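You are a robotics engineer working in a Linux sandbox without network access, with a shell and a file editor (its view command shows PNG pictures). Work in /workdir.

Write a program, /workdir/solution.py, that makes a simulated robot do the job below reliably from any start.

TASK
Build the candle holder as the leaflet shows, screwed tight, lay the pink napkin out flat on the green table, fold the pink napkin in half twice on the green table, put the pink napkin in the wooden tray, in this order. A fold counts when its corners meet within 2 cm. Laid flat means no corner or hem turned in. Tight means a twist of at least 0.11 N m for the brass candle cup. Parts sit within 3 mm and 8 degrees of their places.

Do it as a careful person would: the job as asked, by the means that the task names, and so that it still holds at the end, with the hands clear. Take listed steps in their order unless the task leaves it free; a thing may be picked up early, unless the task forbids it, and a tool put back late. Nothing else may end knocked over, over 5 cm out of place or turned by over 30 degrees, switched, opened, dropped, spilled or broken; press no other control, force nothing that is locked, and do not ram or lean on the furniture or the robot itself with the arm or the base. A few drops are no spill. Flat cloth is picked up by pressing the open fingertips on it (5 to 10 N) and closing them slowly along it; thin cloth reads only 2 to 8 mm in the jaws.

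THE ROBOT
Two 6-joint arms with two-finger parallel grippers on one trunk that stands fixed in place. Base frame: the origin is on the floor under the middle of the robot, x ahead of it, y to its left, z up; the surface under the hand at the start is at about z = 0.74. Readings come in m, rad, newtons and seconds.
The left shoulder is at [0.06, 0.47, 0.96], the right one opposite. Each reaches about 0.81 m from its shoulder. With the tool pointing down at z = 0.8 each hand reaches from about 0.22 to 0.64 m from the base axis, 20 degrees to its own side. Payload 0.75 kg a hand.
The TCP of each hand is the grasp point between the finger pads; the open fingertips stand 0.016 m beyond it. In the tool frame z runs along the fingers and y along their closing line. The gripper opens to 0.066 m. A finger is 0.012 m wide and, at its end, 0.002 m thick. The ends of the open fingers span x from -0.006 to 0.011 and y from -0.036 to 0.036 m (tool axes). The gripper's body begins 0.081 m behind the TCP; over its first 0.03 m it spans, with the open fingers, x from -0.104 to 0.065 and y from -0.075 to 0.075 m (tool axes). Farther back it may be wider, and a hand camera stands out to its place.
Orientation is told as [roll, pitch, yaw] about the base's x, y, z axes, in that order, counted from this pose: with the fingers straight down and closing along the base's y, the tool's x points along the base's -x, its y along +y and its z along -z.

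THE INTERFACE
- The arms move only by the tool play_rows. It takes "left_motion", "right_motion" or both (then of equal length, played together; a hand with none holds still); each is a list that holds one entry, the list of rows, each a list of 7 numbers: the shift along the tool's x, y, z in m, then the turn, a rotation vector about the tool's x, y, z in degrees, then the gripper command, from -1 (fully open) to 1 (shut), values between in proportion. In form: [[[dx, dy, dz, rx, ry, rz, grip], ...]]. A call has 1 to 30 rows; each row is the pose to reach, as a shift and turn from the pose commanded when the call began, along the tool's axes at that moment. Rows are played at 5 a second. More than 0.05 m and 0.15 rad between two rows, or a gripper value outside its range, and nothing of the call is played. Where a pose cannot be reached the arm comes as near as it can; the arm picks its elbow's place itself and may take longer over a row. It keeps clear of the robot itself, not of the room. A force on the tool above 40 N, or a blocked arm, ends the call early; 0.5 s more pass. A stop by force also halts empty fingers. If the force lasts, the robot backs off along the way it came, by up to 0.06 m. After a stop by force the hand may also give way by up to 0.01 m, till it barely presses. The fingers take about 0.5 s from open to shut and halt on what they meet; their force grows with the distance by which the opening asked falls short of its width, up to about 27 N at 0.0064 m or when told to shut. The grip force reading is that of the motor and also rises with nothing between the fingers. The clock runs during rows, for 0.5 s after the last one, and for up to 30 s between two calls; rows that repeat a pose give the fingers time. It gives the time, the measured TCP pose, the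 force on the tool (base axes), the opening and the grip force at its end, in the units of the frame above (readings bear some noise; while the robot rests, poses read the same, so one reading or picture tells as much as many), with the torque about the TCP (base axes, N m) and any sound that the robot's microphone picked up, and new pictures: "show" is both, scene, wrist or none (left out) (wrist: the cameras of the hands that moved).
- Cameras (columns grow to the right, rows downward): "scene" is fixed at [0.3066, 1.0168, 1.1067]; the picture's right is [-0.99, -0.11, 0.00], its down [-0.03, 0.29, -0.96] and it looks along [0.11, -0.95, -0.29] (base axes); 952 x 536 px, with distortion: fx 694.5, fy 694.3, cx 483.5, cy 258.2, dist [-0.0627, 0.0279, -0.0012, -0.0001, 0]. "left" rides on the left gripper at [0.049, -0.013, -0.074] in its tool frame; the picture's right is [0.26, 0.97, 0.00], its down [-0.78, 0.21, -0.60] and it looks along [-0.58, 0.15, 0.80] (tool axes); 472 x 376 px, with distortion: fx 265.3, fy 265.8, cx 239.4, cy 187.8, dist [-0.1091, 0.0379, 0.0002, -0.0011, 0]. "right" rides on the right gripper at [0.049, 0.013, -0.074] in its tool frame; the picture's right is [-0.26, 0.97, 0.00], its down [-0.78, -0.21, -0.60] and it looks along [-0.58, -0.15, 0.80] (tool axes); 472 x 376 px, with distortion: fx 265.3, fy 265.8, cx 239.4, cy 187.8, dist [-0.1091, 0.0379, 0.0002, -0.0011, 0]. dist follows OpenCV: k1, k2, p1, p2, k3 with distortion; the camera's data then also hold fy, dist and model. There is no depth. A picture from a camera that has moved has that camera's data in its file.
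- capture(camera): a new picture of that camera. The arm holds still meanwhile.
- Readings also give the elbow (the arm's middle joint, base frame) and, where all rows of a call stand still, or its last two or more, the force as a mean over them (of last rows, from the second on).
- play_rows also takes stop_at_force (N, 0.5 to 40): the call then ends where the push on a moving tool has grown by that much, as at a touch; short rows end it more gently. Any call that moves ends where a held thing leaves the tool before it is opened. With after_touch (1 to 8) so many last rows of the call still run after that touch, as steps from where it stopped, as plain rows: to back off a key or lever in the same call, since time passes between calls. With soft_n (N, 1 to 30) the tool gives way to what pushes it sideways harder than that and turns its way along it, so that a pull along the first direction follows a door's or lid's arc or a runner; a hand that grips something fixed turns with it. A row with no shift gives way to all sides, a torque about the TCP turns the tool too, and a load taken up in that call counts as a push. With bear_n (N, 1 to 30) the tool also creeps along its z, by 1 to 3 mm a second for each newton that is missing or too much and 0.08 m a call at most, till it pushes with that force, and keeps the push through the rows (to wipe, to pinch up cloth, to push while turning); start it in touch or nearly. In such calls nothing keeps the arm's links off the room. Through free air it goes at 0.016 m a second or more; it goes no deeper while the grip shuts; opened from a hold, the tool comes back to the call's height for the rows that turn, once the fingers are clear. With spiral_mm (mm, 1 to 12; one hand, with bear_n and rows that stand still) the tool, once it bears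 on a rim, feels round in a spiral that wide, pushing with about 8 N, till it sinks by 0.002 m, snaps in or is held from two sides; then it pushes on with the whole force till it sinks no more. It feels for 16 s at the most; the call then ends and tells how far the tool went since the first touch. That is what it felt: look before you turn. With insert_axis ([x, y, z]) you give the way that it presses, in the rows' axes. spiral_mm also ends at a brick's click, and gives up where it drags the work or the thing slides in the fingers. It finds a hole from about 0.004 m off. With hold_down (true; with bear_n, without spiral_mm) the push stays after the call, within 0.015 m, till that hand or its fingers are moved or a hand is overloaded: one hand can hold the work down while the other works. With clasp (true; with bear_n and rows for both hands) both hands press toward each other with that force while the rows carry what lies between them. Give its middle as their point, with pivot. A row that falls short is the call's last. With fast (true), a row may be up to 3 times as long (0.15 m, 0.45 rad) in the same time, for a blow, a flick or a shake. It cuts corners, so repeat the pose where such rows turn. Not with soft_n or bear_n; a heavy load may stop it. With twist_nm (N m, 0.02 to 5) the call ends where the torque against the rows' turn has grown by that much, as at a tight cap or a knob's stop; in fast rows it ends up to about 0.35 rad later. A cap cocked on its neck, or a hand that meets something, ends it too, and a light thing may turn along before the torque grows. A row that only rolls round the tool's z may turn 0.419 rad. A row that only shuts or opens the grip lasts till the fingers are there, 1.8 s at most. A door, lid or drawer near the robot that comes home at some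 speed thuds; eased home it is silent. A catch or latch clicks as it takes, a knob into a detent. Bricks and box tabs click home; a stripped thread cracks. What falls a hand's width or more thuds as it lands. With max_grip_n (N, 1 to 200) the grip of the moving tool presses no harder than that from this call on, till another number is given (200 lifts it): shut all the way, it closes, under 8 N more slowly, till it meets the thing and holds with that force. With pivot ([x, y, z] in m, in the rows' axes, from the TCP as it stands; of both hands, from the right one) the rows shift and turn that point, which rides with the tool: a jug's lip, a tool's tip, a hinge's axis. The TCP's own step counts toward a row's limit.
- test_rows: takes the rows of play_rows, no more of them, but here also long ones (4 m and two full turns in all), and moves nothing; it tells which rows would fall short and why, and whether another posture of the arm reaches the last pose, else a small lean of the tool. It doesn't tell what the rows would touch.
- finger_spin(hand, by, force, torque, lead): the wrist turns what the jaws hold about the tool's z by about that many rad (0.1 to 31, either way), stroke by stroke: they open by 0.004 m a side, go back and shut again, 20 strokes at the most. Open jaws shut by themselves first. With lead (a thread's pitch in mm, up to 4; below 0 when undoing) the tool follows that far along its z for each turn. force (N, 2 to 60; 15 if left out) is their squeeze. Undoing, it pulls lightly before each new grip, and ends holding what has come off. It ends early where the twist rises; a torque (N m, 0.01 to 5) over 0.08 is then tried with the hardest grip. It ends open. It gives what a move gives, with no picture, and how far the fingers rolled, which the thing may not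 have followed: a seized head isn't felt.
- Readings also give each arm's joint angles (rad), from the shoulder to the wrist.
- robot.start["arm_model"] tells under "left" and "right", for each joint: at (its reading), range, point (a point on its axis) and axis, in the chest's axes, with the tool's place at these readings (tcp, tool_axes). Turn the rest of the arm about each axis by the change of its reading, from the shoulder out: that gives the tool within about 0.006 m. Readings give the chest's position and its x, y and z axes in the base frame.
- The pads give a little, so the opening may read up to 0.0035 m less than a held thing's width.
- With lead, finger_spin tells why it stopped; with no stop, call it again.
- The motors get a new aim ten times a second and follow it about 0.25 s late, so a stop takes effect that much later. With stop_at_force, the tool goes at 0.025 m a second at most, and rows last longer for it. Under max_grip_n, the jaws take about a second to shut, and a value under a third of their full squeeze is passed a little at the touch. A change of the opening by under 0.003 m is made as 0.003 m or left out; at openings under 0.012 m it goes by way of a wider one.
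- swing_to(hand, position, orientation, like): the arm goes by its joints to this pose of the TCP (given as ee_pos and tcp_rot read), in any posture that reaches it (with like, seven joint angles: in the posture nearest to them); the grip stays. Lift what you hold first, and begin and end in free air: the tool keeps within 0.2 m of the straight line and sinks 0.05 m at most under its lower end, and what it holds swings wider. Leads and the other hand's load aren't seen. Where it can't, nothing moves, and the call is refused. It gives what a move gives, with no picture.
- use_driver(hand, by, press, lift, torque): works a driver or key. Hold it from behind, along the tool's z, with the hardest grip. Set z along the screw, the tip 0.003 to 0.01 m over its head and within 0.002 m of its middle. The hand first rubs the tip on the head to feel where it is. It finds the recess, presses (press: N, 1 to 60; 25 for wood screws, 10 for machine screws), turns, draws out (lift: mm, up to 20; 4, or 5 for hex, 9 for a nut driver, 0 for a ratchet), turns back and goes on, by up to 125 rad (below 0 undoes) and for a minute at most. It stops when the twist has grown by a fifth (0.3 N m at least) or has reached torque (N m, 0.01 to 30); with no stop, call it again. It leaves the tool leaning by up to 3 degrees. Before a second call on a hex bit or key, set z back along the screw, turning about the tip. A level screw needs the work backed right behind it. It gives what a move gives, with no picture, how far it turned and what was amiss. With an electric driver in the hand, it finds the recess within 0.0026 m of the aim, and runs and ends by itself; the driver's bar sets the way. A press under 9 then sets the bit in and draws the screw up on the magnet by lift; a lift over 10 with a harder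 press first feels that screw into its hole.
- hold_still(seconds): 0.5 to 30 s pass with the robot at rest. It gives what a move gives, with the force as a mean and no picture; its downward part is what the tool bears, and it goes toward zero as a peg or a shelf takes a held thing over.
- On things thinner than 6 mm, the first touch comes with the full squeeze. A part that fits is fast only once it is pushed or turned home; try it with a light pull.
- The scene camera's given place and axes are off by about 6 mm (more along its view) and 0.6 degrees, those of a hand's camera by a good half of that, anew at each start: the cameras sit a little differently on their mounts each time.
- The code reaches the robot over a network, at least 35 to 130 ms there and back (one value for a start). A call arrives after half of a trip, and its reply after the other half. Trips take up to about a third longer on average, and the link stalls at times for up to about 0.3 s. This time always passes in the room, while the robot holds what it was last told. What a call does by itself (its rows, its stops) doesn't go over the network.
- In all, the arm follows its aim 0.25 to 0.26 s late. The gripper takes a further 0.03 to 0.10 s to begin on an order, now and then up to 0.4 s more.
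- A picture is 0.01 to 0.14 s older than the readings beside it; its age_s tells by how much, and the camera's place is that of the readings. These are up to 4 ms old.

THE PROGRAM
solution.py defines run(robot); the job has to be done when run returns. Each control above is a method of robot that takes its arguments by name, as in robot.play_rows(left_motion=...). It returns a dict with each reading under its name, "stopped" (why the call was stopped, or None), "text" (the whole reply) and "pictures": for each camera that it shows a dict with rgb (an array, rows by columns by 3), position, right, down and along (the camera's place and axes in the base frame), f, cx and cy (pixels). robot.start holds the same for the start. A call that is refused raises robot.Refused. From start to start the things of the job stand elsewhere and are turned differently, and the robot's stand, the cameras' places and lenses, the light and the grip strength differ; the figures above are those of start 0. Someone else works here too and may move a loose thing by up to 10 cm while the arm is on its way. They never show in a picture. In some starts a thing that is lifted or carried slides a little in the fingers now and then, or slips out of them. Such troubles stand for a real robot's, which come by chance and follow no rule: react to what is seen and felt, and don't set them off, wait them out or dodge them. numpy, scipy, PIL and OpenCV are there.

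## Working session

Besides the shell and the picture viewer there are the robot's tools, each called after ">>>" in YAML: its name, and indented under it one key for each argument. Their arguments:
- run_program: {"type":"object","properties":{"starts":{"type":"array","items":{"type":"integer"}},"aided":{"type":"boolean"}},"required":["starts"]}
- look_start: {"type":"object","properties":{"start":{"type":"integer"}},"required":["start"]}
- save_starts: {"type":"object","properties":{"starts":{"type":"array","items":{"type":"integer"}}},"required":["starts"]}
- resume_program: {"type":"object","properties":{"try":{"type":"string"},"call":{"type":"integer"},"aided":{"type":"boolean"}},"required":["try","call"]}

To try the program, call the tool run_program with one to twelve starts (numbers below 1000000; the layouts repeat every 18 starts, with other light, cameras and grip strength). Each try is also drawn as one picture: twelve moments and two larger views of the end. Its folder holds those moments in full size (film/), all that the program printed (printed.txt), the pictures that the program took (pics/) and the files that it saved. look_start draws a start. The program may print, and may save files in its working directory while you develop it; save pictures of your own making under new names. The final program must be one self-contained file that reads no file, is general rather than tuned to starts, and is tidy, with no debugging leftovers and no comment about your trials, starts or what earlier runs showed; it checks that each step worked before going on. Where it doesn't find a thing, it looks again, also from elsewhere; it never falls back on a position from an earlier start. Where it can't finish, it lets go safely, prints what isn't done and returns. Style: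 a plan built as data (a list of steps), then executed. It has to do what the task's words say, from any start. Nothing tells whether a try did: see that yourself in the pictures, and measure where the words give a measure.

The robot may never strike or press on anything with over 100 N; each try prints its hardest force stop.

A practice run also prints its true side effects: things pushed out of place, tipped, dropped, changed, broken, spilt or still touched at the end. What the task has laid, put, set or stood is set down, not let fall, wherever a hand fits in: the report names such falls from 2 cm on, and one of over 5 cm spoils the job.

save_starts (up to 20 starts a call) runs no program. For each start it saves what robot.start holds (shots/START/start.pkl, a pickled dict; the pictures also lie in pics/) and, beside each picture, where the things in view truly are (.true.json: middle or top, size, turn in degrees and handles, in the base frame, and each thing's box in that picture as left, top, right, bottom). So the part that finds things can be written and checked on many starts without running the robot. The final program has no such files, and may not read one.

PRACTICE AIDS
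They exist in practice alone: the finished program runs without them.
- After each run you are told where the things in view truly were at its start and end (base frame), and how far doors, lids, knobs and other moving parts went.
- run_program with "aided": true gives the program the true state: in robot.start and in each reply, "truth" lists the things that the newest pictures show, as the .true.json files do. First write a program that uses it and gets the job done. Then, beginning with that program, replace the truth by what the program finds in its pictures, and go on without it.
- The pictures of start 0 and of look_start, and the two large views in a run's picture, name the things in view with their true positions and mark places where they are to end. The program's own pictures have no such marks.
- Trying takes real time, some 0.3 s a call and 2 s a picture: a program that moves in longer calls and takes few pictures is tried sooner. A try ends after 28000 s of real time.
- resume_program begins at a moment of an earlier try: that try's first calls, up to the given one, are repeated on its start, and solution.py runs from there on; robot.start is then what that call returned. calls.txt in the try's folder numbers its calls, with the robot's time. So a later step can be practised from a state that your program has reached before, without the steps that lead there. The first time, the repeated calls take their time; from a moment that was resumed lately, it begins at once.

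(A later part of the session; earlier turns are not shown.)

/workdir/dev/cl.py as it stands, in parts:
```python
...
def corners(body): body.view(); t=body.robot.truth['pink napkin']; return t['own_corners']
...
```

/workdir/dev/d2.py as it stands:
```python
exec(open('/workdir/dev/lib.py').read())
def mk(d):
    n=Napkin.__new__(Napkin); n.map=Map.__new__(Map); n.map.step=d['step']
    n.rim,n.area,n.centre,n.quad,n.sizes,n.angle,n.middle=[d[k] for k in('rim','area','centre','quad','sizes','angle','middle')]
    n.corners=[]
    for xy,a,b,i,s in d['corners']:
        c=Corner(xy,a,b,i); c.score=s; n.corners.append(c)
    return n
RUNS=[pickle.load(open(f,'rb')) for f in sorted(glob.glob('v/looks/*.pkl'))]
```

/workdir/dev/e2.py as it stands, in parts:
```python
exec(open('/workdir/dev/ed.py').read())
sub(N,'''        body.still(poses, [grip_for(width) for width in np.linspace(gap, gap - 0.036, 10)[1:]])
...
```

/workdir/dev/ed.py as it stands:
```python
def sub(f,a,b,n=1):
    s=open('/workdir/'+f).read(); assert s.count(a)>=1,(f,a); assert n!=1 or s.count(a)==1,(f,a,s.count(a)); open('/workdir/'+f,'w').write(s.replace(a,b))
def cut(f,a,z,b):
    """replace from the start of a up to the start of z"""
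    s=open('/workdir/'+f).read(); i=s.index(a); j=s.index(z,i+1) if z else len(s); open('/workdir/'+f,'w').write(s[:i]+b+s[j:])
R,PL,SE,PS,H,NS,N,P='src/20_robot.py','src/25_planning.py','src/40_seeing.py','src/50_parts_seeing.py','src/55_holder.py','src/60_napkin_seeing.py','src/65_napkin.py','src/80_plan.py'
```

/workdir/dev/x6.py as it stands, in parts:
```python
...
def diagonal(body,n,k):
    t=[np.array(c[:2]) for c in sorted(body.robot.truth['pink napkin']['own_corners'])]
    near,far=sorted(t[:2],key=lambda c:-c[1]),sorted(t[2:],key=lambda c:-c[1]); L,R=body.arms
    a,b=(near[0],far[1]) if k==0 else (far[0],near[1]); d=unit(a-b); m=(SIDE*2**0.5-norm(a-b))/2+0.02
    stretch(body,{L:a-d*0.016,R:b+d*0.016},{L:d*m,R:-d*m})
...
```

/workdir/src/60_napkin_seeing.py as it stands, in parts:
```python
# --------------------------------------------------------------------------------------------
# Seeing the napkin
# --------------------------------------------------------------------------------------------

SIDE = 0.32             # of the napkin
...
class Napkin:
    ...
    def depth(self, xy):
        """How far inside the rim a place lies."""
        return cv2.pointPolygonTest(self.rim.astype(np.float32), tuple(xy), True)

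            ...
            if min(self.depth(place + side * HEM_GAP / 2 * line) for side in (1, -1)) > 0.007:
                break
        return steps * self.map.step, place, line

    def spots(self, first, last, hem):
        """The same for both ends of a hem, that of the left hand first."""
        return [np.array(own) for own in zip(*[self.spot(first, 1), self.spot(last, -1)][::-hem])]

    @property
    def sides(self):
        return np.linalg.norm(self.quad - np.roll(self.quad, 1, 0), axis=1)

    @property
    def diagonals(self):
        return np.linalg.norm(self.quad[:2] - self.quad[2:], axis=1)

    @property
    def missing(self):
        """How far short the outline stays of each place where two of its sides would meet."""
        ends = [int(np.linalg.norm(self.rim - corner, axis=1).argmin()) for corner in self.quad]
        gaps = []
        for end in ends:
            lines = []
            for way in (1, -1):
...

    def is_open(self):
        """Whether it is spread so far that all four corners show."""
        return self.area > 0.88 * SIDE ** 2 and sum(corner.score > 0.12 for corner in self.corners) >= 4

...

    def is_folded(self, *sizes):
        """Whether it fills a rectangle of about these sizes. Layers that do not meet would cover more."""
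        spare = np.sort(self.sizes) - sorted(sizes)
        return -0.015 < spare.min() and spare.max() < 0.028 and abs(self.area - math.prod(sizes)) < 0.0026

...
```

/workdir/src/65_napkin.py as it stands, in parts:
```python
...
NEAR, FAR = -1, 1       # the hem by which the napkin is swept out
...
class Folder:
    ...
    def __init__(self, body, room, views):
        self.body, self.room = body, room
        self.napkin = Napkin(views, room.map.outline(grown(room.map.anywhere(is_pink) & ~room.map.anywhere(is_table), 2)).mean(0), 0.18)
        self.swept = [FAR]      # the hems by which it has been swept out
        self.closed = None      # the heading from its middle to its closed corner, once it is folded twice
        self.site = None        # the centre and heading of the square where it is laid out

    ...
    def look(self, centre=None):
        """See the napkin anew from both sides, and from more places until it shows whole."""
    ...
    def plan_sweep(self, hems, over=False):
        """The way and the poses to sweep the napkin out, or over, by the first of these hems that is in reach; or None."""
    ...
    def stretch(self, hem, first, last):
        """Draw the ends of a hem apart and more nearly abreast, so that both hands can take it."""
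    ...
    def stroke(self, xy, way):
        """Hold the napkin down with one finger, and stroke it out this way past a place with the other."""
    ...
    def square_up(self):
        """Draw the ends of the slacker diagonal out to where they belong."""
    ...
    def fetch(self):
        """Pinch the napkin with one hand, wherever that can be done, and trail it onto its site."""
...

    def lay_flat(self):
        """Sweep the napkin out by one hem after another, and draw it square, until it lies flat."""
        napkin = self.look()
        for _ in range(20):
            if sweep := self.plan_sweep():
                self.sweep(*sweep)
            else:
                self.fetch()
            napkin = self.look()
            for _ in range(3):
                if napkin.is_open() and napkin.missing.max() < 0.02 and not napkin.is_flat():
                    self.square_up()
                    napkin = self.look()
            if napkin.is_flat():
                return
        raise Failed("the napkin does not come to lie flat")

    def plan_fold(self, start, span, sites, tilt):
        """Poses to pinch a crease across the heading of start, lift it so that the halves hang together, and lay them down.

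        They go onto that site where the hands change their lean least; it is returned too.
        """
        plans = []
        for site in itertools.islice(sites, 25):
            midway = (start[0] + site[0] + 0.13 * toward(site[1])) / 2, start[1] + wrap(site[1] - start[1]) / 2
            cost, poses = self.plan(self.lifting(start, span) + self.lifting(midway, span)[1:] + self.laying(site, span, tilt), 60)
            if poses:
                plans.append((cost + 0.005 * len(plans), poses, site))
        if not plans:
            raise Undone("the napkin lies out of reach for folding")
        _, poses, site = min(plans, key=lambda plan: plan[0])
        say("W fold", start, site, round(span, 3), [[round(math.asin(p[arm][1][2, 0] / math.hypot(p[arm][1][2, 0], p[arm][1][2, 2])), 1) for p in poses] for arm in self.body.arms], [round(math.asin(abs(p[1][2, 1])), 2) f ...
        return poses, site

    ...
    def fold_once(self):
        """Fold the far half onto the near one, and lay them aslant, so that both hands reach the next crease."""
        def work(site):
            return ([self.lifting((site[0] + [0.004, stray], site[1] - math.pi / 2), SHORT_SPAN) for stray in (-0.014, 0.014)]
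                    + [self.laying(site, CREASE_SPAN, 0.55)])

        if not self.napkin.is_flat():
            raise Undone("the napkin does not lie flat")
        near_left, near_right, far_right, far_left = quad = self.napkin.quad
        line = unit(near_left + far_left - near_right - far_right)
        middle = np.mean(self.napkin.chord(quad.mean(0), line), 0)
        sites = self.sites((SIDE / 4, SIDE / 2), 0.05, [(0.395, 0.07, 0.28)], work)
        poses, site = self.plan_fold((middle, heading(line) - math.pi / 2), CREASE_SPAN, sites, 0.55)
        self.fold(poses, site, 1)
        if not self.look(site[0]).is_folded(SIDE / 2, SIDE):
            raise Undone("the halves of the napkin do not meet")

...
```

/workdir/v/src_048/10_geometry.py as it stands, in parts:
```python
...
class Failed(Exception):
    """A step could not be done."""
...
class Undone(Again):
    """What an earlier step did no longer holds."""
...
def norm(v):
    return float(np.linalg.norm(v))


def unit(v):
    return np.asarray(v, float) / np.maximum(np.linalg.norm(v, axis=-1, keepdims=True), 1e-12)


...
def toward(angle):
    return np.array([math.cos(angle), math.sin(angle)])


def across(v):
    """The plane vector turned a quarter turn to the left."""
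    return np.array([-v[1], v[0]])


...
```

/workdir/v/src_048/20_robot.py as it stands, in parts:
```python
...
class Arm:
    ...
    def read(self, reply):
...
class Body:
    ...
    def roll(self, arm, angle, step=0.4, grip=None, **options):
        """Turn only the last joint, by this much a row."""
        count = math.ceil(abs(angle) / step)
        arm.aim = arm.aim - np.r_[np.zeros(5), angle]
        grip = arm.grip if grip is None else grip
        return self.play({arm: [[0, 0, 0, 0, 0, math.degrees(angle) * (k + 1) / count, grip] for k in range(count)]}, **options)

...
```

```bash
cd /workdir; ls v | grep src; cat > dev/f2.py <<'E'
"""corner offsets after fold 2, in the frame of the site (along lay heading, along crease), by layer"""
import sys,glob,re,ast,numpy as np,math
for b in sys.argv[1].split(','):
  for d in sorted(glob.glob(f'/workdir/runs/{b}_start*')):
    step=''; prev=None
    try: lines=open(d+'/dev.txt').read().split('\n')
    except: continue
    for l in lines:
        if l.startswith('W STEP'): step='2' if 'again' in l else '1' if 'in half' in l else 'T' if 'in the tray' in l else ''; got=False
        if l.startswith('W fold') and step=='2':
            nums=[float(x) for x in re.findall(r'-?\d+\.\d*(?:e-?\d+)?',l.replace('float64',''))]; a0,a1=nums[2],nums[5]; start=np.array(nums[:2]); before=prev; hist=[]
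        if l.startswith('W pinch') and 'hard' not in l: w=l[l.rindex('['):].strip()
        if l.startswith('W carried') and step=='2' and '[[' in l: got=True; hist.append(np.array(ast.literal_eval(l[l.index('[['):])))
        if l.startswith('LOOK') and '[[' in l:
            t=np.array(ast.literal_eval(l[l.index('[['):])); prev=t
            if step=='2' and got:
                u=np.array([math.cos(a0),math.sin(a0)]); side=(before[:,:2]-1000*start)@u; z=before[:,2]
                order=sorted(range(4),key=lambda k:(side[k]<0, z[k] if side[k]>0 else -z[k]))
                R=np.array([[math.cos(a1),math.sin(a1)],[-math.sin(a1),math.cos(a1)]]); p=(t[order,:2]-t[:,:2].mean(0))@R.T
                print(d.split('/')[-1],w,'arm',np.abs(side[order]).round().astype(int),'hangz',hist[0][order,2],'along',p[:,0].round().astype(int),'across',p[:,1].round().astype(int),'z',t[order,2])
E
python3 dev/f2.py 040,044,045,046,047,048
```

```text
src_038
src_043
src_044
src_046
src_047
src_048
040_start11 [0.0099, 0.0027] arm [146 147 152 152] hangz [-15  29   5   1] along [ 19 -32  -8  20] across [ 20 -58 -32  70] z [1 1 1 1]
040_start22 [0.0025, 0.0022] arm [145 148 153 157] hangz [-13  -8  24  18] along [ 22  17 -25 -14] across [ 0  1 -5  4] z [ 1 11  1  1]
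040_start29 [0.0027, 0.0105] arm [155 142 150 146] hangz [ 2 40 27 25] along [ 32  -8 -16  -9] across [-8 17 -1 -8] z [2 1 1 1]
040_start33 [0.0027, 0.002] arm [156 144 141 156] hangz [-8 32 27 25] along [ 30 -10  -5 -14] across [  2 -15   4   8] z [3 3 1 1]
040_start4 [0.0018, 0.002] arm [165 161 156 151] hangz [ 9  9 13  1] along [ 34   3 -15 -23] across [-75  56  58 -39] z [16  1  1  1]
040_start40 [0.0099, 0.0025] arm [149 150 153 152] hangz [ 1 14 24  1] along [ 21  -5 -20   3] across [ 46 -32 -42  28] z [1 7 1 1]
040_start47 [0.0018, 0.0024] arm [146 140 150 152] hangz [ 1  0 32  1] along [  6  43 -47  -3] across [-33  44 -43  31] z [1 5 1 0]
040_start58 [0.0018, 0.0058] arm [147 149 154 156] hangz [-5  9 35  1] along [ 36   2 -49  11] across [ 50  -8 -51   9] z [1 6 1 1]
040_start65 [0.0067, 0.0022] arm [147 149 158 154] hangz [32 24  1 27] along [ -6 -12  31 -14] across [-25  -3  33  -4] z [1 0 1 1]
040_start69 [0.0022, 0.002] arm [149 141 152 157] hangz [-17  -8  27  15] along [ 23  12 -26  -9] across [ -1   4 -10   7] z [-2 14  1  1]
044_start0 [0.0034, 0.0027] arm [165 166 158 161] hangz [ 5 10 25  6] along [  7   4 -15   4] across [ 5  0 -7  1] z [1 2 1 1]
044_start10 [0.0038, 0.0023] arm [163 162 156 156] hangz [-1 29 37 29] along [ 36  10 -46   0] across [ 16 -11  10 -16] z [1 5 1 1]
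044_start22 [0.0017, 0.0025] arm [136 156 164 159] hangz [ 1  8 12  1] along [ 29   7 -13 -23] across [ 27 -41 -15  29] z [2 8 1 1]
044_start29 [0.0027, 0.0024] arm [157 157 166 162] hangz [17 13 11 13] along [-2 10 -3 -4] across [-8 -7  5 10] z [1 3 1 0]
044_start3 [0.0031, 0.0022] arm [158 166 156 137] hangz [ 3  6 11 19] along [ 10   8  -3 -15] across [ 2 -9 -7 15] z [9 9 1 2]
044_start33 [0.0041, 0.0017] arm [158 154 155 168] hangz [-10  14  41  26] along [ 29   9 -31  -8] across [  8   3   2 -14] z [ 1 12  0  1]
044_start4 [0.0018, 0.002] arm [154 161 157 171] hangz [-35  17   9   1] along [ 41  -2  -9 -30] across [122 -78 -77  32] z [1 9 1 1]
045_start0 [0.0027, 0.0023] arm [168 170 155 157] hangz [1 9 5 1] along [ 10   5 -19   4] across [ 1 -7 -4  9] z [ 1 10  1  1]
045_start11 [0.0019, 0.0023] arm [159 154 160 167] hangz [1 3 6 3] along [ 21 -10  -8  -3] across [ 43 -12 -37   7] z [20  2  1 14]
045_start22 [0.0022, 0.0017] arm [150 160 158 170] hangz [1 9 1 1] along [ 43  -3 -12 -28] across [ 54 -47 -48  42] z [3 9 1 1]
045_start29 [0.003, 0.0021] arm [159 160 162 163] hangz [1 1 4 5] along [  5   8 -16   3] across [ 4  0 -7  2] z [2 1 1 1]
045_start4 [0.0018, 0.0017] arm [150 156 161 170] hangz [1 8 1 1] along [ 59 -10 -10 -38] across [ 89 -64 -63  38] z [ 1 11  1  1]
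045_start40 [0.0028, 0.0016] arm [155 156 161 166] hangz [ 1 10  2  1] along [  7   4 -14   3] across [ 0  6 -7  1] z [ 1 11  1  1]
045_start47 [0.0024, 0.0024] arm [157 156 167 166] hangz [1 1 1 1] along [ 39  -3 -10 -25] across [ 29 -50 -45  67] z [1 3 1 0]
045_start58 [0.0029, 0.0036] arm [157 157 164 170] hangz [ 1 10  1  1] along [  6   3 -13   4] across [ 2 -2 -4  4] z [ 1 10  1  1]
045_start65 [0.0027, 0.0029] arm [162 162 159 164] hangz [1 1 4 4] along [  8   9 -16  -1] across [ 2  8 -8 -2] z [1 1 1 1]
045_start8 [0.0018, 0.0021] arm [165 156 163 157] hangz [1 1 1 1] along [ 53  -4 -25 -24] across [ 47 -67 -39  59] z [1 1 4 1]
047_start1 [0.0033, 0.0039] arm [164 156 164 163] hangz [ 1 24  1  1] along [ 10 -12  -2   4] across [-3 12 -8 -1] z [3 3 1 3]
047_start29 [0.0033, 0.0045] arm [162 164 157 151] hangz [12  5  5  6] along [ 1  4 -4 -2] across [ 0 -1  1  1] z [7 6 1 2]
047_start40 [0.0037, 0.003] arm [164 162 156 156] hangz [22 23 14 13] along [-1  3 -5  3] across [ 6  3 -3 -7] z [4 5 1 1]
048_start10 [0.0026, 0.0026] arm [158 160 151 163] hangz [15 23 19 13] along [  9   8 -19   2] across [  4   4 -15   7] z [1 6 0 1]
048_start4 [0.0029, 0.0027] arm [171 163 156 155] hangz [13 28 14 15] along [ 8 -1 -5 -2] across [ 0  5  1 -6] z [1 5 1 1]
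```

```bash
cd /workdir; cp -r src v/src_049; cat > /tmp/e.py <<'E'
exec(open('/workdir/dev/ed.py').read())
cut(N,'    def lay_flat(self):','    def plan_fold(','''    def sweep_out(self, side=None):
        """Sweep the napkin out by its likeliest hem; or, given a side, over by the hem that lies there."""
        hems = [hem for hem in self.hems() if side in (None, hem[1])]
        sweep = self.plan_sweep([hem for hem in hems if hem[0] < hems[0][0] + 0.7], bool(side))
        if hems and not sweep and self.napkin.area < 0.72 * SIDE ** 2:
            self.stretch(*hems[0][1:])
            self.look()
            hems = self.hems()
        sweep = sweep or self.plan_sweep(hems, bool(side))
        if not sweep:
            return self.fetch()
        self.sweep(*sweep)
        if side:
            self.swept.append(sweep[0])

    def smooth(self):
        """Draw the open napkin square and stroke out its worst corner, till it is flat."""
        squarings, strokes = 3, 1
        while self.napkin.is_open() and not self.napkin.is_flat(self.leeway):
            if squarings and self.napkin.missing.max() < 0.0165:
                squarings -= 1
                self.square_up()
            elif strokes:
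                squarings, strokes = min(squarings + 1, 2), 0
                self.stroke(*self.napkin.worst_corner())
            else:
                break
            self.look()

    def lay_flat(self):
        """Sweep the napkin out by one hem after another. A corner that stays tucked under is brought on top."""
        self.look()
        tucks = 0
        while len(self.swept) < 40:
            if tucks < 2:
                self.sweep_out()
            else:
                tucks = 0
                self.sweep_out(FAR if self.napkin.worst_corner()[1] @ toward(self.site[1]) > 0 else NEAR)
            self.look()
            self.smooth()
            if self.napkin.is_flat(self.leeway):
                return
            tucks = (tucks + 1) * self.napkin.is_open()
        raise Failed("the napkin does not come to lie flat")

''')
sub(N,'self.swept = [FAR]      # the hems by which it has been swept out','self.swept = [FAR, FAR]         # the sides to which it has been swept out; a new sweep is best made to the other')
sub(N,'''    # Seeing

''','''    @property
    def leeway(self):
        """How much more is put down to the cameras' errors, the more often the napkin has been swept out."""
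        return np.clip(0.0007 * (len(self.swept) - 5), 0, 0.007)

    # Seeing

''')
sub(N,'if not self.napkin.is_flat():\n            raise Undone("the napkin does not lie flat")','if not self.napkin.is_flat(self.leeway + 0.004):\n            raise Undone("the napkin does not lie flat")')
cut(NS,'    def is_open(self):','    def is_folded(','''    def worst_corner(self):
        """The place on the rim where a corner is most likely turned in, and the way outward there."""
        quad = self.quad
        whole = np.roll(quad, 1, 0) + np.roll(quad, -1, 0) - np.roll(quad, 2, 0)
        sound = [max([corner.score for corner in self.corners if norm(corner.xy - xy) < 0.015], default=0) for xy in quad]
        k = np.argmax(self.missing - 0.012 * np.array(sound) - 0.3 * np.tile(self.diagonals, 2))
        way = unit(whole[k] - quad[k - 2])
        return self.rim[np.linalg.norm(self.rim - quad[k - 2] - 1.42 * SIDE * way, axis=1).argmin()], way

    def is_open(self):
        """Whether it is spread out, but for its corners."""
        return self.area > 0.915 * SIDE ** 2 and self.sides.min() > SIDE - 0.055

    def is_flat(self, leeway=0.0):
        """A corner or hem that is turned in would blunt the outline, or shorten a side or a diagonal."""
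        return (self.area > 0.955 * SIDE ** 2 and self.missing.max() < 0.0145
                and self.sides.min() > SIDE - 0.02 - leeway and self.diagonals.min() > 1.414 * SIDE - 0.0155 - leeway)

''')
E
python3 /tmp/e.py; cat dev/lib.py; cat > dev/d11.py <<'E'
exec(open('/workdir/dev/d2.py').read())
ok=bad=0
for run in RUNS:
    for d in run:
        n=mk(d); t=d['true']
        if not n.is_open() or n.is_flat(): continue
        dep=np.array([n.depth(c[:2]) for c in t])
        xy,way=n.worst_corner(); k=np.linalg.norm(t[:,:2]-xy,axis=1).argmin()
        if dep.max()>0.007: print(d['run'],d['n'],(dep*1000).round(),(t[:,2]*1000).round(),'pick',k,'OK' if k==dep.argmax() else 'WRONG','m',round(1000*n.missing.max()),'A',round(n.area/SIDE**2,2),'off',(1000*np.array([(t[k,:2]-xy)@way,(t[k,:2]-xy)@across(way)])).round())
E
python3 dev/d11.py
```

```text
import glob
exec(''.join(open(f).read() for f in sorted(glob.glob('/workdir/src/*.py'))+['/workdir/dev/devtools.py']))
import sys; sys.path.insert(0,"/workdir/dev")
from mont import mont
def bgr(x): return np.ascontiguousarray(x[:,:,::-1])
040_start15 113 [-10.  -3.   0.  23.] [5. 1. 1. 1.] pick 3 OK m 8 A 0.95 off [-26.   3.]
040_start15 125 [-10.  -5.  -0.  21.] [3. 1. 2. 1.] pick 2 WRONG m 8 A 0.95 off [ 3. -6.]
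040_start15 137 [-10.  -3.  -0.  21.] [6. 1. 1. 1.] pick 3 OK m 8 A 0.96 off [-24.   6.]
040_start15 158 [-10.  11.  -1.  21.] [4. 0. 2. 1.] pick 1 WRONG m 10 A 0.98 off [-16.  15.]
040_start33 68 [ 3. -7. -2. 21.] [1. 1. 1. 1.] pick 3 OK m 20 A 0.97 off [-22. -21.]
040_start33 113 [-6. -7. -0. 19.] [1. 1. 1. 1.] pick 3 OK m 22 A 0.97 off [-21. -19.]
040_start33 123 [-5. -6. -0. 19.] [1. 1. 2. 1.] pick 3 OK m 20 A 0.96 off [-21. -20.]
040_start33 135 [-5. -7. -1. 19.] [1. 1. 1. 1.] pick 3 OK m 22 A 0.97 off [-21. -19.]
040_start33 156 [-8. -7. -1. 18.] [1. 1. 1. 1.] pick 3 OK m 22 A 0.97 off [-19.  -6.]
040_start47 54 [-11. -11.  11.  -3.] [1. 2. 1. 1.] pick 2 OK m 8 A 0.93 off [-12.  -6.]
040_start47 66 [-11. -11.  11.  -4.] [1. 2. 1. 1.] pick 2 OK m 8 A 0.98 off [-11.  -3.]
040_start65 42 [  6. -11.  10.  -5.] [0. 1. 2. 5.] pick 0 WRONG m 16 A 0.96 off [-6.  1.]
040_start65 54 [  9. -10.  -3.  -6.] [0. 1. 4. 5.] pick 0 OK m 16 A 0.99 off [-10.   3.]
044_start1 69 [-9. -6. -3. 19.] [6. 1. 1. 1.] pick 3 OK m 12 A 0.97 off [-28.  -1.]
044_start1 81 [-11.  -4.  -3.  21.] [5. 1. 1. 1.] pick 3 OK m 17 A 0.97 off [-26.   0.]
044_start1 93 [-10.  -5.  -4.  21.] [5. 1. 1. 1.] pick 3 OK m 18 A 0.96 off [-24.   1.]
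044_start1 105 [-9. -4. -4. 19.] [7. 1. 1. 1.] pick 3 OK m 26 A 0.98 off [-26. -10.]
044_start1 117 [-11.  -4.  -4.  17.] [7. 1. 1. 1.] pick 3 OK m 27 A 0.97 off [-23.  -7.]
044_start1 138 [-14.  -4.  -3.  15.] [1. 2. 1. 1.] pick 3 OK m 27 A 0.97 off [-14.   8.]
044_start1 150 [-14.  -3.  -4.  17.] [1. 1. 1. 1.] pick 3 OK m 26 A 0.95 off [-23.  -8.]
044_start1 162 [-13.  -3.  -4.  17.] [1. 2. 1. 1.] pick 3 OK m 27 A 0.97 off [-23.  -9.]
044_start1 174 [-13.  -3.  -3.  17.] [1. 2. 1. 1.] pick 3 OK m 25 A 0.97 off [-19.  -6.]
044_start1 186 [-12.  -3.  -3.  17.] [1. 2. 1. 1.] pick 3 OK m 24 A 0.98 off [-22. -12.]
044_start1 207 [-8. -4. -4. 17.] [2. 2. 1. 1.] pick 3 OK m 25 A 0.99 off [-16.   5.]
044_start1 219 [-8. -4. -3. 17.] [2. 1. 1. 1.] pick 3 OK m 25 A 0.98 off [-19.  -4.]
044_start1 241 [-5. -6.  9. 20.] [1. 2. 1. 1.] pick 3 OK m 26 A 0.98 off [-20.  17.]
044_start1 255 [-5. -2.  7. 20.] [1. 1. 1. 1.] pick 3 OK m 27 A 0.95 off [-20.  18.]
044_start1 277 [-5. -6.  4. 31.] [1. 3. 4. 5.] pick 3 OK m 23 A 0.96 off [-35.  13.]
044_start1 298 [-4. -9.  2. 24.] [1. 1. 1. 1.] pick 3 OK m 25 A 0.93 off [-25.   1.]
044_start15 140 [-8. -8. -6. 37.] [7. 6. 1. 1.] pick 3 OK m 16 A 0.95 off [-38.  -0.]
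044_start15 152 [-8. -8. -5. 36.] [2. 7. 1. 1.] pick 3 OK m 18 A 0.92 off [-37.  -3.]
044_start15 164 [-8. -7. -5. 37.] [2. 7. 1. 1.] pick 3 OK m 19 A 0.92 off [-38.  -3.]
044_start3 90 [-12.  -8.   1.   8.] [1. 1. 1. 1.] pick 3 OK m 7 A 0.97 off [-12.  -8.]
044_start8 108 [-6. 11. -5. -9.] [1. 0. 1. 1.] pick 1 OK m 10 A 0.92 off [-13.   6.]
044_start8 120 [-7.  9. -4. -8.] [1. 1. 1. 1.] pick 1 OK m 10 A 0.98 off [-9. -0.]
044_start8 234 [-11.  -5.  15.   1.] [ 1.  1.  2. 14.] pick 3 WRONG m 11 A 0.99 off [-1. -3.]
045_start0 55 [-22. -20.  21.  -6.] [8. 1. 1. 1.] pick 2 OK m 19 A 0.92 off [-36.  17.]
045_start10 50 [ -3. -17.  -1.  23.] [8. 1. 1. 1.] pick 3 OK m 20 A 0.93 off [-26. -13.]
045_start10 128 [-9. -7. -2. 22.] [6. 1. 1. 1.] pick 3 OK m 26 A 0.98 off [-22.   6.]
045_start10 149 [-12.  -8.  -1.  23.] [1. 1. 1. 1.] pick 3 OK m 25 A 0.99 off [-22.   5.]
045_start3 133 [ 14.  -3.  -8. -10.] [1. 1. 1. 1.] pick 0 OK m 9 A 0.94 off [-19.   2.]
045_start3 145 [  8.  -3.  -6. -10.] [1. 1. 1. 1.] pick 3 WRONG m 7 A 0.94 off [10. -1.]
047_start0 55 [-20. -21.  16.  -7.] [11.  1.  1.  1.] pick 2 OK m 13 A 0.97 off [-14.  19.]
047_start0 67 [-17. -16.  16.  -7.] [8. 1. 1. 1.] pick 2 OK m 12 A 0.97 off [-20.   7.]
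047_start10 122 [-5. -5. 10. 19.] [10.  6.  1.  1.] pick 3 OK m 26 A 0.98 off [-19.   5.]
047_start10 136 [-5. -6. -4. 19.] [10.  2.  1.  1.] pick 3 OK m 27 A 0.94 off [-19.  21.]
047_start10 157 [-6. -3. -7. 19.] [9. 6. 1. 1.] pick 3 OK m 25 A 0.97 off [-19.  -1.]
047_start10 171 [-7. -4. -4. 19.] [3. 6. 1. 1.] pick 3 OK m 22 A 0.97 off [-19.  -3.]
047_start10 185 [-10.  -0.  -4.  19.] [6. 1. 1. 1.] pick 3 OK m 23 A 0.95 off [-21.  16.]
048_start1 43 [10. -4. -4. -9.] [1. 1. 1. 7.] pick 0 OK m 22 A 0.95 off [-13.  18.]
048_start1 58 [ 8. -5. -4. -8.] [1. 1. 1. 7.] pick 0 OK m 16 A 0.94 off [-12.  17.]
048_start11 116 [-15.  -2.  24.  10.] [ 5.  6.  1. 12.] pick 3 WRONG m 18 A 0.94 off [-10.   9.]
048_start15 162 [-3.  8. -0. -1.] [ 1.  1.  2. 13.] pick 0 WRONG m 14 A 0.98 off [-1. 13.]
048_start15 179 [-13.  10.  -1.  -1.] [ 3.  1.  2. 13.] pick 1 OK m 9 A 0.97 off [-12.  -4.]
048_start15 203 [-13.  10.  -1.   0.] [3. 1. 1. 0.] pick 1 OK m 10 A 0.95 off [-11.  17.]
048_start15 239 [-12.  10.  -0.  -3.] [4. 0. 3. 1.] pick 3 WRONG m 16 A 0.95 off [ 3. -5.]
048_start22 48 [ 16. -12.  -2.  -2.] [1. 1. 1. 1.] pick 0 OK m 26 A 0.94 off [-20.  14.]
048_start29 91 [-14.  -7.  -0.  20.] [9. 5. 1. 1.] pick 3 OK m 18 A 0.97 off [-19. -17.]
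048_start29 115 [-14.  -5.   5.  20.] [5. 4. 1. 1.] pick 3 OK m 19 A 0.94 off [-20.  12.]
048_start29 140 [-7. -3. -5. 19.] [2. 5. 1. 1.] pick 3 OK m 20 A 0.95 off [-19.   2.]
048_start58 266 [-23.  -6.  21. -18.] [2. 1. 1. 4.] pick 3 WRONG m 19 A 0.92 off [17. -6.]
```

```bash
cd /workdir; cat > /tmp/e.py <<'E'
exec(open('/workdir/dev/ed.py').read())
cut(NS,'    def worst_corner(self):','    def is_open(','''    def worst_corner(self):
        """Where the diagonal through the corner that is most likely turned in meets the rim, and its direction."""
        quad = self.quad
        sound = [max([corner.score for corner in self.corners if norm(corner.xy - xy) < 0.015], default=0) for xy in quad]
        k = np.argmax(self.missing - 0.012 * np.array(sound) - 0.3 * np.tile(self.diagonals, 2))
        way = unit(quad[k - 1] + quad[k - 3] - 2 * quad[k - 2])
        rim = self.rim[(self.rim - self.centre) @ way > 0]
        return rim[np.abs((rim - quad[k - 2]) @ across(way)).argmin()], way

''')
E
python3 /tmp/e.py; python3 dev/d11.py | grep OK | sed 's/.*off//' | tr -d '\n'
```

```text
 [-21. -11.] [-20.  -7.] [-20. -25.] [-20. -14.] [-21. -15.] [-20. -15.] [-19.  -6.] [ -0. -17.] [ -1. -13.] [-9. -4.] [-16.  12.] [-17.  17.] [-16.  19.] [-18.   8.] [-16.   8.] [-13.  11.] [-16.   5.] [-17.   3.] [-17.   2.] [-18.  -1.] [-14.  13.] [-18.   0.] [-20.  20.] [-19.  23.] [-34.  10.] [-22. -11.] [-35. -10.] [-34. -14.] [-34. -14.] [ -5. -14.] [-13.  10.] [-9. -2.] [-34.  25.] [-12. -31.] [-20.  13.] [-21.  10.] [ -8. -14.] [-10.  28.] [-19.  10.] [-19.   4.] [-19.  18.] [-18.  -8.] [-18.  -5.] [-20.  20.] [-9. 30.] [-6. 35.] [-12.  -5.] [ 5. 35.] [-18.   5.] [-19. -17.] [-11.  22.] [-19.   6.]
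```

```bash
cd /workdir; cat > dev/d12.py <<'E'
exec(open('/workdir/dev/d2.py').read())
res={}
for run in RUNS:
    for d in run:
        n=mk(d); t=d['true']
        if not n.is_open() or n.is_flat(): continue
        dep=np.array([n.depth(c[:2]) for c in t])
        if dep.max()<0.012: continue
        tip=t[dep.argmax(),:2]; q=n.quad; k=np.linalg.norm(q-tip,axis=1).argmin()
        whole=q[k-1]+q[k-3]-q[k-2]; diag=unit(whole-q[k-2])
        for name,V in dict(whole=whole,ext=q[k-2]+0.448*diag,perp=(q[k-1]+q[k-3])/2-0.225*unit(across(q[k-1]-q[k-3])),far=q[k-2]+0.46*diag).items():
            i=np.linalg.norm(n.rim-V,axis=1).argmin(); xy=n.rim[i]
            for w in (12,20,28):
                way=-across(unit(n.rim[(i+w)%len(n.rim)]-n.rim[i-w]))
                res.setdefault((name,w),[]).append([(tip-xy)@way,(tip-xy)@across(way)])
            res.setdefault((name,'diag'),[]).append([(tip-xy)@diag,(tip-xy)@across(diag)])
for k,v in res.items():
    v=1000*np.array(v); print(k,np.percentile(v[:,0],[10,50,90]).round(),np.percentile(np.abs(v[:,1]),[50,75,90]).round())
E
python3 dev/d12.py
```

```text
('whole', 12) [-35. -22. -17.] [ 8. 14. 17.]
('whole', 20) [-34. -23. -18.] [ 7. 14. 16.]
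('whole', 28) [-34. -24. -18.] [ 6. 13. 16.]
('whole', 'diag') [-35. -21. -15.] [ 6. 18. 22.]
('ext', 12) [-35. -22. -17.] [ 7. 12. 17.]
('ext', 20) [-34. -23. -18.] [ 7. 12. 15.]
('ext', 28) [-35. -23. -18.] [ 5. 12. 14.]
('ext', 'diag') [-35. -21. -18.] [ 6. 16. 18.]
('perp', 12) [-396. -378. -338.] [115. 157. 179.]
('perp', 20) [-399. -387. -358.] [ 86. 110. 140.]
('perp', 28) [-400. -391. -363.] [ 68.  95. 125.]
('perp', 'diag') [373. 398. 408.] [12. 23. 32.]
('far', 12) [-34. -23. -18.] [ 8. 13. 17.]
('far', 20) [-33. -24. -19.] [ 7. 11. 15.]
('far', 28) [-34. -24. -19.] [ 6. 12. 14.]
('far', 'diag') [-36. -22. -19.] [ 6. 16. 19.]
```

```bash
cd /workdir; cat src/10_geometry.py | sed -n 1,60p; cat src/50_parts_seeing.py
```

```text
import dataclasses
import functools
import itertools
import math

import cv2
import numpy as np

TABLE_Z = 0.74          # height of the table top
TIP = 0.016             # the fingertips stand this far beyond the TCP
OPENING = 0.066         # widest gap of the fingers
DOWN = np.diag([-1.0, 1.0, -1.0])
UP = np.array([0.0, 0.0, 1.0])


class Failed(Exception):
    """A step could not be done."""


class Again(Failed):
    """A step went wrong in a way that another try may mend."""


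class Undone(Again):
    """What an earlier step did no longer holds."""


# --------------------------------------------------------------------------------------------
# Geometry
# --------------------------------------------------------------------------------------------

def norm(v):
    return float(np.linalg.norm(v))


def unit(v):
    return np.asarray(v, float) / np.maximum(np.linalg.norm(v, axis=-1, keepdims=True), 1e-12)


def dot(a, b):
    return (a * b).sum(-1)


def turn(vector):
    """Rotation matrix of a rotation vector."""
    return cv2.Rodrigues(np.array(vector, float))[0]


def turn_of(matrix):
    """Rotation vector of a rotation matrix."""
    skew = np.array([matrix[2, 1] - matrix[1, 2], matrix[0, 2] - matrix[2, 0], matrix[1, 0] - matrix[0, 1]]) / 2
    cosine = (np.trace(matrix) - 1) / 2
    if cosine < -0.99:
        return cv2.Rodrigues(np.array(matrix))[0].ravel()
    return unit(skew) * math.atan2(norm(skew), cosine)


def wrap(angle):
    return (angle + math.pi) % (2 * math.pi) - math.pi

# --------------------------------------------------------------------------------------------
# Seeing the parts of the candle holder
# --------------------------------------------------------------------------------------------

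def is_red(tint):
    return (tint[..., 0] > 0.68) & (tint[..., 1] > -0.25)


def is_teal(tint):
    return (tint[..., 0] < -0.12) & (tint[..., 1] < 0.15)


def is_brass(tint):
    return (tint[..., 1] < -0.3) & (tint[..., 0] + tint[..., 1] < -0.13)


def is_birch(tint):
    return near_colour(tint, (0.25, -0.2), (0.36, -0.33), 0.08)


@dataclasses.dataclass(eq=False)
class Part:
    """A round part of the holder."""

    name: str
    radius: float
    height: float
    seat: float         # the height of its underside in the finished holder
    width: float        # where it is held
    gap: float          # of the fingers as they go round it
    ledge: float        # the height of what the fingertips then come down on
    hold: float         # and their height as they hold it
    colour: object      # the test for its colour
    shown: list         # rings (height, inner radius, outer radius) that show this colour
    bare: list          # and rings that do not
    profile: list = ()  # heights and radii, if it can fall over

    @property
    def patch(self):
        """A looser shape that fits the part whether it stands or lies."""
        if not self.profile:
            return self
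        return dataclasses.replace(self, shown=[(self.radius, 0.0, 0.7 * self.radius)],
                                   bare=[(self.radius, self.height / 2 + 0.009, self.height / 2 + 0.02)])


FOOT = Part("birch foot", 0.047, 0.059, 0.0, 0.006, 0.03, 0.024, 0.024,
            is_birch, [(0.024, 0.008, 0.044)], [(0.024, 0.046, 0.058)])
COLLAR = Part("leaf collar", 0.056, 0.012, 0.024, 0.018, 0.028, 0.005, 0.005,
              is_teal, [(0.005, 0.0, 0.042)], [(0.005, 0.044, 0.066)])
RING = Part("berry ring", 0.03, 0.012, 0.036, 0.058, OPENING, 0.0, 0.0,
            is_red, [(0.007, 0.015, 0.029)], [(0.012, 0.0, 0.009), (0.006, 0.03, 0.04)])
DISH = Part("drip dish", 0.027, 0.011, 0.048, 0.054, OPENING, 0.0, 0.0,
            is_brass, [(0.001, 0.008, 0.027), (0.011, 0.012, 0.027)], [(0.006, 0.034, 0.044)])
CUP = Part("candle cup", 0.014, 0.03, 0.05, 0.028, 0.044, 0.0, 0.015,
           is_brass, [(0.001, 0.0, 0.0085), (0.011, 0.0, 0.014), (0.03, 0.008, 0.014)], [(0.016, 0.022, 0.034)],
           [(0.0, 0.008), (0.0099, 0.008), (0.01, 0.014), (0.03, 0.014)])
CANDLE = Part("candle", 0.0105, 0.075, 0.06, 0.021, 0.038, 0.0, 0.032,
              is_red, [(h, 0.0, 0.0105) for h in (0.022, 0.045, 0.067)], [(0.055, 0.014, 0.03)],
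              [(0.0, 0.009), (0.0015, 0.0105), (0.067, 0.0105), (0.072, 0.007), (0.075, 0.002)])
PARTS = [FOOT, COLLAR, RING, DISH, CUP, CANDLE]


def silhouette(view, foot, axis, profile):
    """The pixels that a round thing with this profile covers."""
    first = unit(np.cross(axis, [0.6, 0.48, 0.64]))
    angles = np.linspace(0, 2 * math.pi, 20, endpoint=False)[:, None]
    circle = np.cos(angles) * first + np.sin(angles) * np.cross(axis, first)
    pixels = view.project([foot + height * axis + radius * circle for height, radius in profile])
    mask = np.zeros(view.rgb.shape[:2], np.uint8)
    if pixels.min() > -2000:
        for pair in zip(pixels, pixels[1:]):
            cv2.fillConvexPoly(mask, cv2.convexHull(np.round(16 * np.concatenate(pair)).astype(np.int32)), 1, shift=4)
    return mask > 0


def open_to_view(view, covers, others):
    """The pixels that show no finger, nothing of the covers' colours and none of the other things."""
    hidden = grown(grown(np.any([cover(view.tint) for cover in covers], 0), -2), 4)
    for xy, radius, height in others:
        hidden |= silhouette(view, at(xy), UP, [(0, radius + 0.006), (height + 0.003, radius + 0.006)])
    return view.free & ~hidden


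def over_table(view):
    """The pixels within the outline of the table top."""
    patches = cv2.findContours(grown(is_table(view.tint) & view.free, -3).astype(np.uint8), cv2.RETR_EXTERNAL, cv2.CHAIN_APPROX_SIMPLE)[0]
    mask = np.zeros(view.free.shape, np.uint8)
    if patches:
        cv2.fillConvexPoly(mask, cv2.convexHull(max(patches, key=cv2.contourArea)), 1)
    return mask > 0


def find_part(views, part, centre, half, step=0.001, base=0.0, covers=(is_pink,), others=()):
    """The place within a square where the part most likely stands, and how well it fits there, up to 1.

    Its underside is taken to be at the height base. Things of the colours in covers may hide some of it.
    Others, each with its place, radius and height, are not to be mistaken for it.
    """
    border = round(0.07 / step)
    offsets = step * np.linalg.norm(np.mgrid[-border:border + 1, -border:border + 1], axis=0)
    count = 2 * (round(half / step) + border) + 1
    xy = np.asarray(centre)[:2] + step * (np.stack(np.mgrid[:count, :count], -1) - count // 2)
    clear = [open_to_view(view, covers, others) for view in views]
    masks = {colour: [np.dstack([colour(view.tint) & free, free]).astype(np.float32) for view, free in zip(views, clear)]
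             for colour in (part.colour, is_table)}

    def share(colour, height, inner, outer, unseen):
        points = np.dstack([xy, np.full((count, count), TABLE_Z + base + height)])
        both = sum(view.sample(mask, points) for view, mask in zip(views, masks[colour]))
        ring = np.clip(np.minimum(offsets - inner + (inner == 0), outer - offsets) / step + 0.5, 0, 1)
        coloured, seen = cv2.filter2D(both, -1, ring / ring.sum())[border:-border, border:-border].transpose(2, 0, 1)
        return np.clip(np.maximum(coloured + 0.03 * unseen, 0) / (seen + 0.03), 0, 1)

    fit = (np.prod([share(part.colour, *ring, 0) for ring in part.shown], 0) ** (1 / len(part.shown))
           * np.prod([1 - share(part.colour, *ring, 1) ** 1.5 for ring in part.bare], 0))
    if half > 0.05:
        fit *= np.minimum(4 * share(is_table, -base, 0.05, 0.07, 0), 1)
    best = np.unravel_index(cv2.GaussianBlur(fit, (0, 0), 1).argmax(), fit.shape)
    return xy[border:, border:][best], float(fit[best])


def find_stance(view, part, near, others):
    """How a part that can fall over stands or lies near a place: its middle's place, its axis, and the fit."""
    clear = open_to_view(view, (is_pink,), others) & over_table(view)
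    clear &= silhouette(view, at(near), UP, [(0, 0.06), (part.height, 0.06)])
    coloured = grown(part.colour(view.tint) & clear, 12) & (np.linalg.norm(view.tint[..., :2], axis=-1) > 0.14)
    coloured = grown(grown(coloured & clear, 3), -3)

    def pose(guess, lying):
        axis = np.r_[toward(guess[2] / part.height * 2), 0] if lying else UP
        return (at(guess, part.radius) - axis * part.height / 2 if lying else at(guess)), axis

    def overlap(guess, lying):
        drawn = silhouette(view, *pose(guess, lying), part.profile) & clear
        return np.count_nonzero(drawn & coloured) / max(np.count_nonzero(drawn | coloured), 1)

    def refined(guess, lying):
        fit, ways = overlap(guess, lying), np.r_[np.eye(3)[:2 + lying], -np.eye(3)[:2 + lying]]
        for step in (0.012, 0.006, 0.003, 0.0015, 0.0007, 0.0003):
            while (best := max((overlap(guess + step * way, lying), k) for k, way in enumerate(ways)))[0] > fit:
                fit, guess = best[0], guess + step * ways[best[1]]
        return guess[:2], pose(guess, lying)[1], fit

    stances = [refined(np.r_[near, angle * part.height / 2], True) for angle in np.arange(8) * math.pi / 4]
    return max(stances + [refined(np.r_[near, 0], False)], key=lambda stance: stance[2])


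def find_leaflet(spots):
    """A box round the leaflet's board, from the spots that lie in one sloping plane; or None."""
    spots = spots[(np.abs(spots - [0.72, 0.22, 0.89]) < [0.25, 0.45, 0.135]).all(1)]
    if len(spots) < 20:
        return None
    a, b, c = spots[np.random.default_rng(0).integers(len(spots), size=(3, 400))]
    normals = unit(np.cross(b - a, c - a))
    on = (np.abs(spots @ normals.T - dot(normals, a)) < 0.005) & (np.abs(normals[:, 0]) > 0.6)
    board = spots[on[:, on.sum(0).argmax()]]
    if len(board) < 20:
        return None
    normal = np.linalg.svd(board - board.mean(0), full_matrices=False)[2][2]
    level = unit(np.cross(UP, normal))
    axes = np.stack([level, np.cross(normal, level), normal], 1)
    low, high = (board @ axes).min(0), (board @ axes).max(0)
    return Box(axes @ (low + high) / 2, axes, np.maximum((high - low) / 2 + [0.015, 0.06, 0], [0.21, 0.16, 0]))


TRAY = 0.235            # its sides, outside
TRAY_RIM = 0.028        # heights of its rim and its floor
TRAY_FLOOR = 0.005


def is_wood(tint):
    return near_colour(tint, (0.3, -0.12), (0.52, -0.28), 0.1) & (tint[..., 2] < -0.3)


def find_tray(views, centre, colours=(is_wood,)):
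    """The tray's centre and heading, if all of it shows in these colours near a place; else None."""
    top = Map(views, centre, 0.32, TRAY_RIM, 0.002)
    wood = np.any([top.anywhere(colour) for colour in colours], 0) & ~top.anywhere(is_table)
    wood = grown(grown(grown(wood, 2), -10), 8)
    if wood.any():
        centre, angle, sizes = fit_rectangle(top.outline(wood))
        if np.abs(sizes - TRAY).max() < 0.025:
            return centre, angle
    return None


class Room:
    """What stands where on the table."""

    def __init__(self, views, spots):
        self.map = Map(views, (0.5, 0.05), 0.6, step=0.004)
        self.leaflet = find_leaflet(spots)
        self.tray = find_tray(views, (0.5, -0.32))
        self.edge = cv2.convexHull(self.map.outline(grown(grown(self.map.anywhere(is_table), -3), 3)).astype(np.float32))
        self.places, self.built = {}, []
        for part in PARTS:
            self.places[part] = find_part(views, part, (0.48, 0.25), 0.36, 0.003, others=self.others(part))[0]
        bare = self.map.anywhere(is_table)
        for part, xy in self.places.items():
            bare |= np.linalg.norm(self.map.xy - xy, axis=-1) < part.radius + 0.012
        self.space = cv2.distanceTransform(grown(grown(bare, 2), -2).astype(np.uint8), cv2.DIST_L2, 5) * self.map.step

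    def things(self, but=None):
        """The place, radius and height of each loose part and of the holder as far as it is built."""
        things = [(self.places[part], part.radius, part.height) for part in PARTS if part not in self.built + [but]]
        if but not in self.built:
            things += [(self.places[FOOT], part.radius, part.seat + part.height) for part in self.built]
        return things

    def others(self, part):
        """The place, radius and height of the things that a part could be mistaken for."""
        alike = [other for other in self.places if other.colour is part.colour and other is not part]
        return [(self.places[FOOT], other.radius, other.seat + other.height) if other in self.built
                else (self.places[other], other.radius, other.height) for other in alike]

    def boxes(self, but=None):
        """Boxes round all that the hands must keep off."""
        boxes = [slab(xy, 0, (0.9 * radius, 0.9 * radius), height) for xy, radius, height in self.things(but)]
        if self.tray:
            boxes.append(slab(*self.tray, (TRAY / 2, TRAY / 2), TRAY_RIM))
        return boxes + [self.leaflet] * (self.leaflet is not None)

    def clearance(self, centre, angle, half):
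        """The room round a rectangle on the table, up to the nearest thing and up to the table's edge."""
        corners = centre + np.array([(1, 1), (1, -1), (-1, 1), (-1, -1)]) * half @ turn(UP * angle)[:2, :2].T
        return (min(slab(centre, angle, half, 0.02).gap(box) for box in self.boxes()),
                min(cv2.pointPolygonTest(self.edge, tuple(corner), True) for corner in corners))

    def within_tray(self, places):
        """How far inside the tray's outline these places stay."""
        return TRAY / 2 - np.abs((places - self.tray[0]) @ turn(UP * self.tray[1])[:2, :2]).max()

    def floor_at(self, xy, closing):
        """The height of the table or the tray's floor under open fingers, or None if something is in their way."""
        if self.tray and self.within_tray(xy + np.outer([-0.027, 0.027], toward(closing))) > 0.018:
            return TRAY_FLOOR
        return 0.0 if min(self.clearance(xy, closing, (0.027, 0.007))) > 0.003 else None

    def free_spots(self, arm, part, radius, liking):
        """The spots in easy reach, with this much room round them, that a function of places likes best."""
        xy = self.map.xy[::3, ::3][self.space[::3, ::3] > radius + 0.012]
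        far = np.linalg.norm(xy - arm.shoulder[:2], axis=1)
        room = np.where((far > 0.27) & (far < 0.53) & (xy[:, 0] > 0.29), 0.03, 0)
        for place, own, _ in self.things(part):
            room = np.minimum(room, np.linalg.norm(xy - place, axis=1) - own - radius)
        if self.leaflet:
            above = np.c_[xy, np.full(len(xy), TABLE_Z + 0.16)]
            room = np.minimum(room, Box(above, np.eye(3), (0.115, 0.115, 0.04)).gap(self.leaflet))
        order = np.argsort(np.maximum(far - 0.46, 0) - liking(xy) - 3 * room)
        if not (room > 0.008).any():
            raise Failed("there is no room for the " + part.name)
        return xy[order[room[order] > 0.008][:60]]
```

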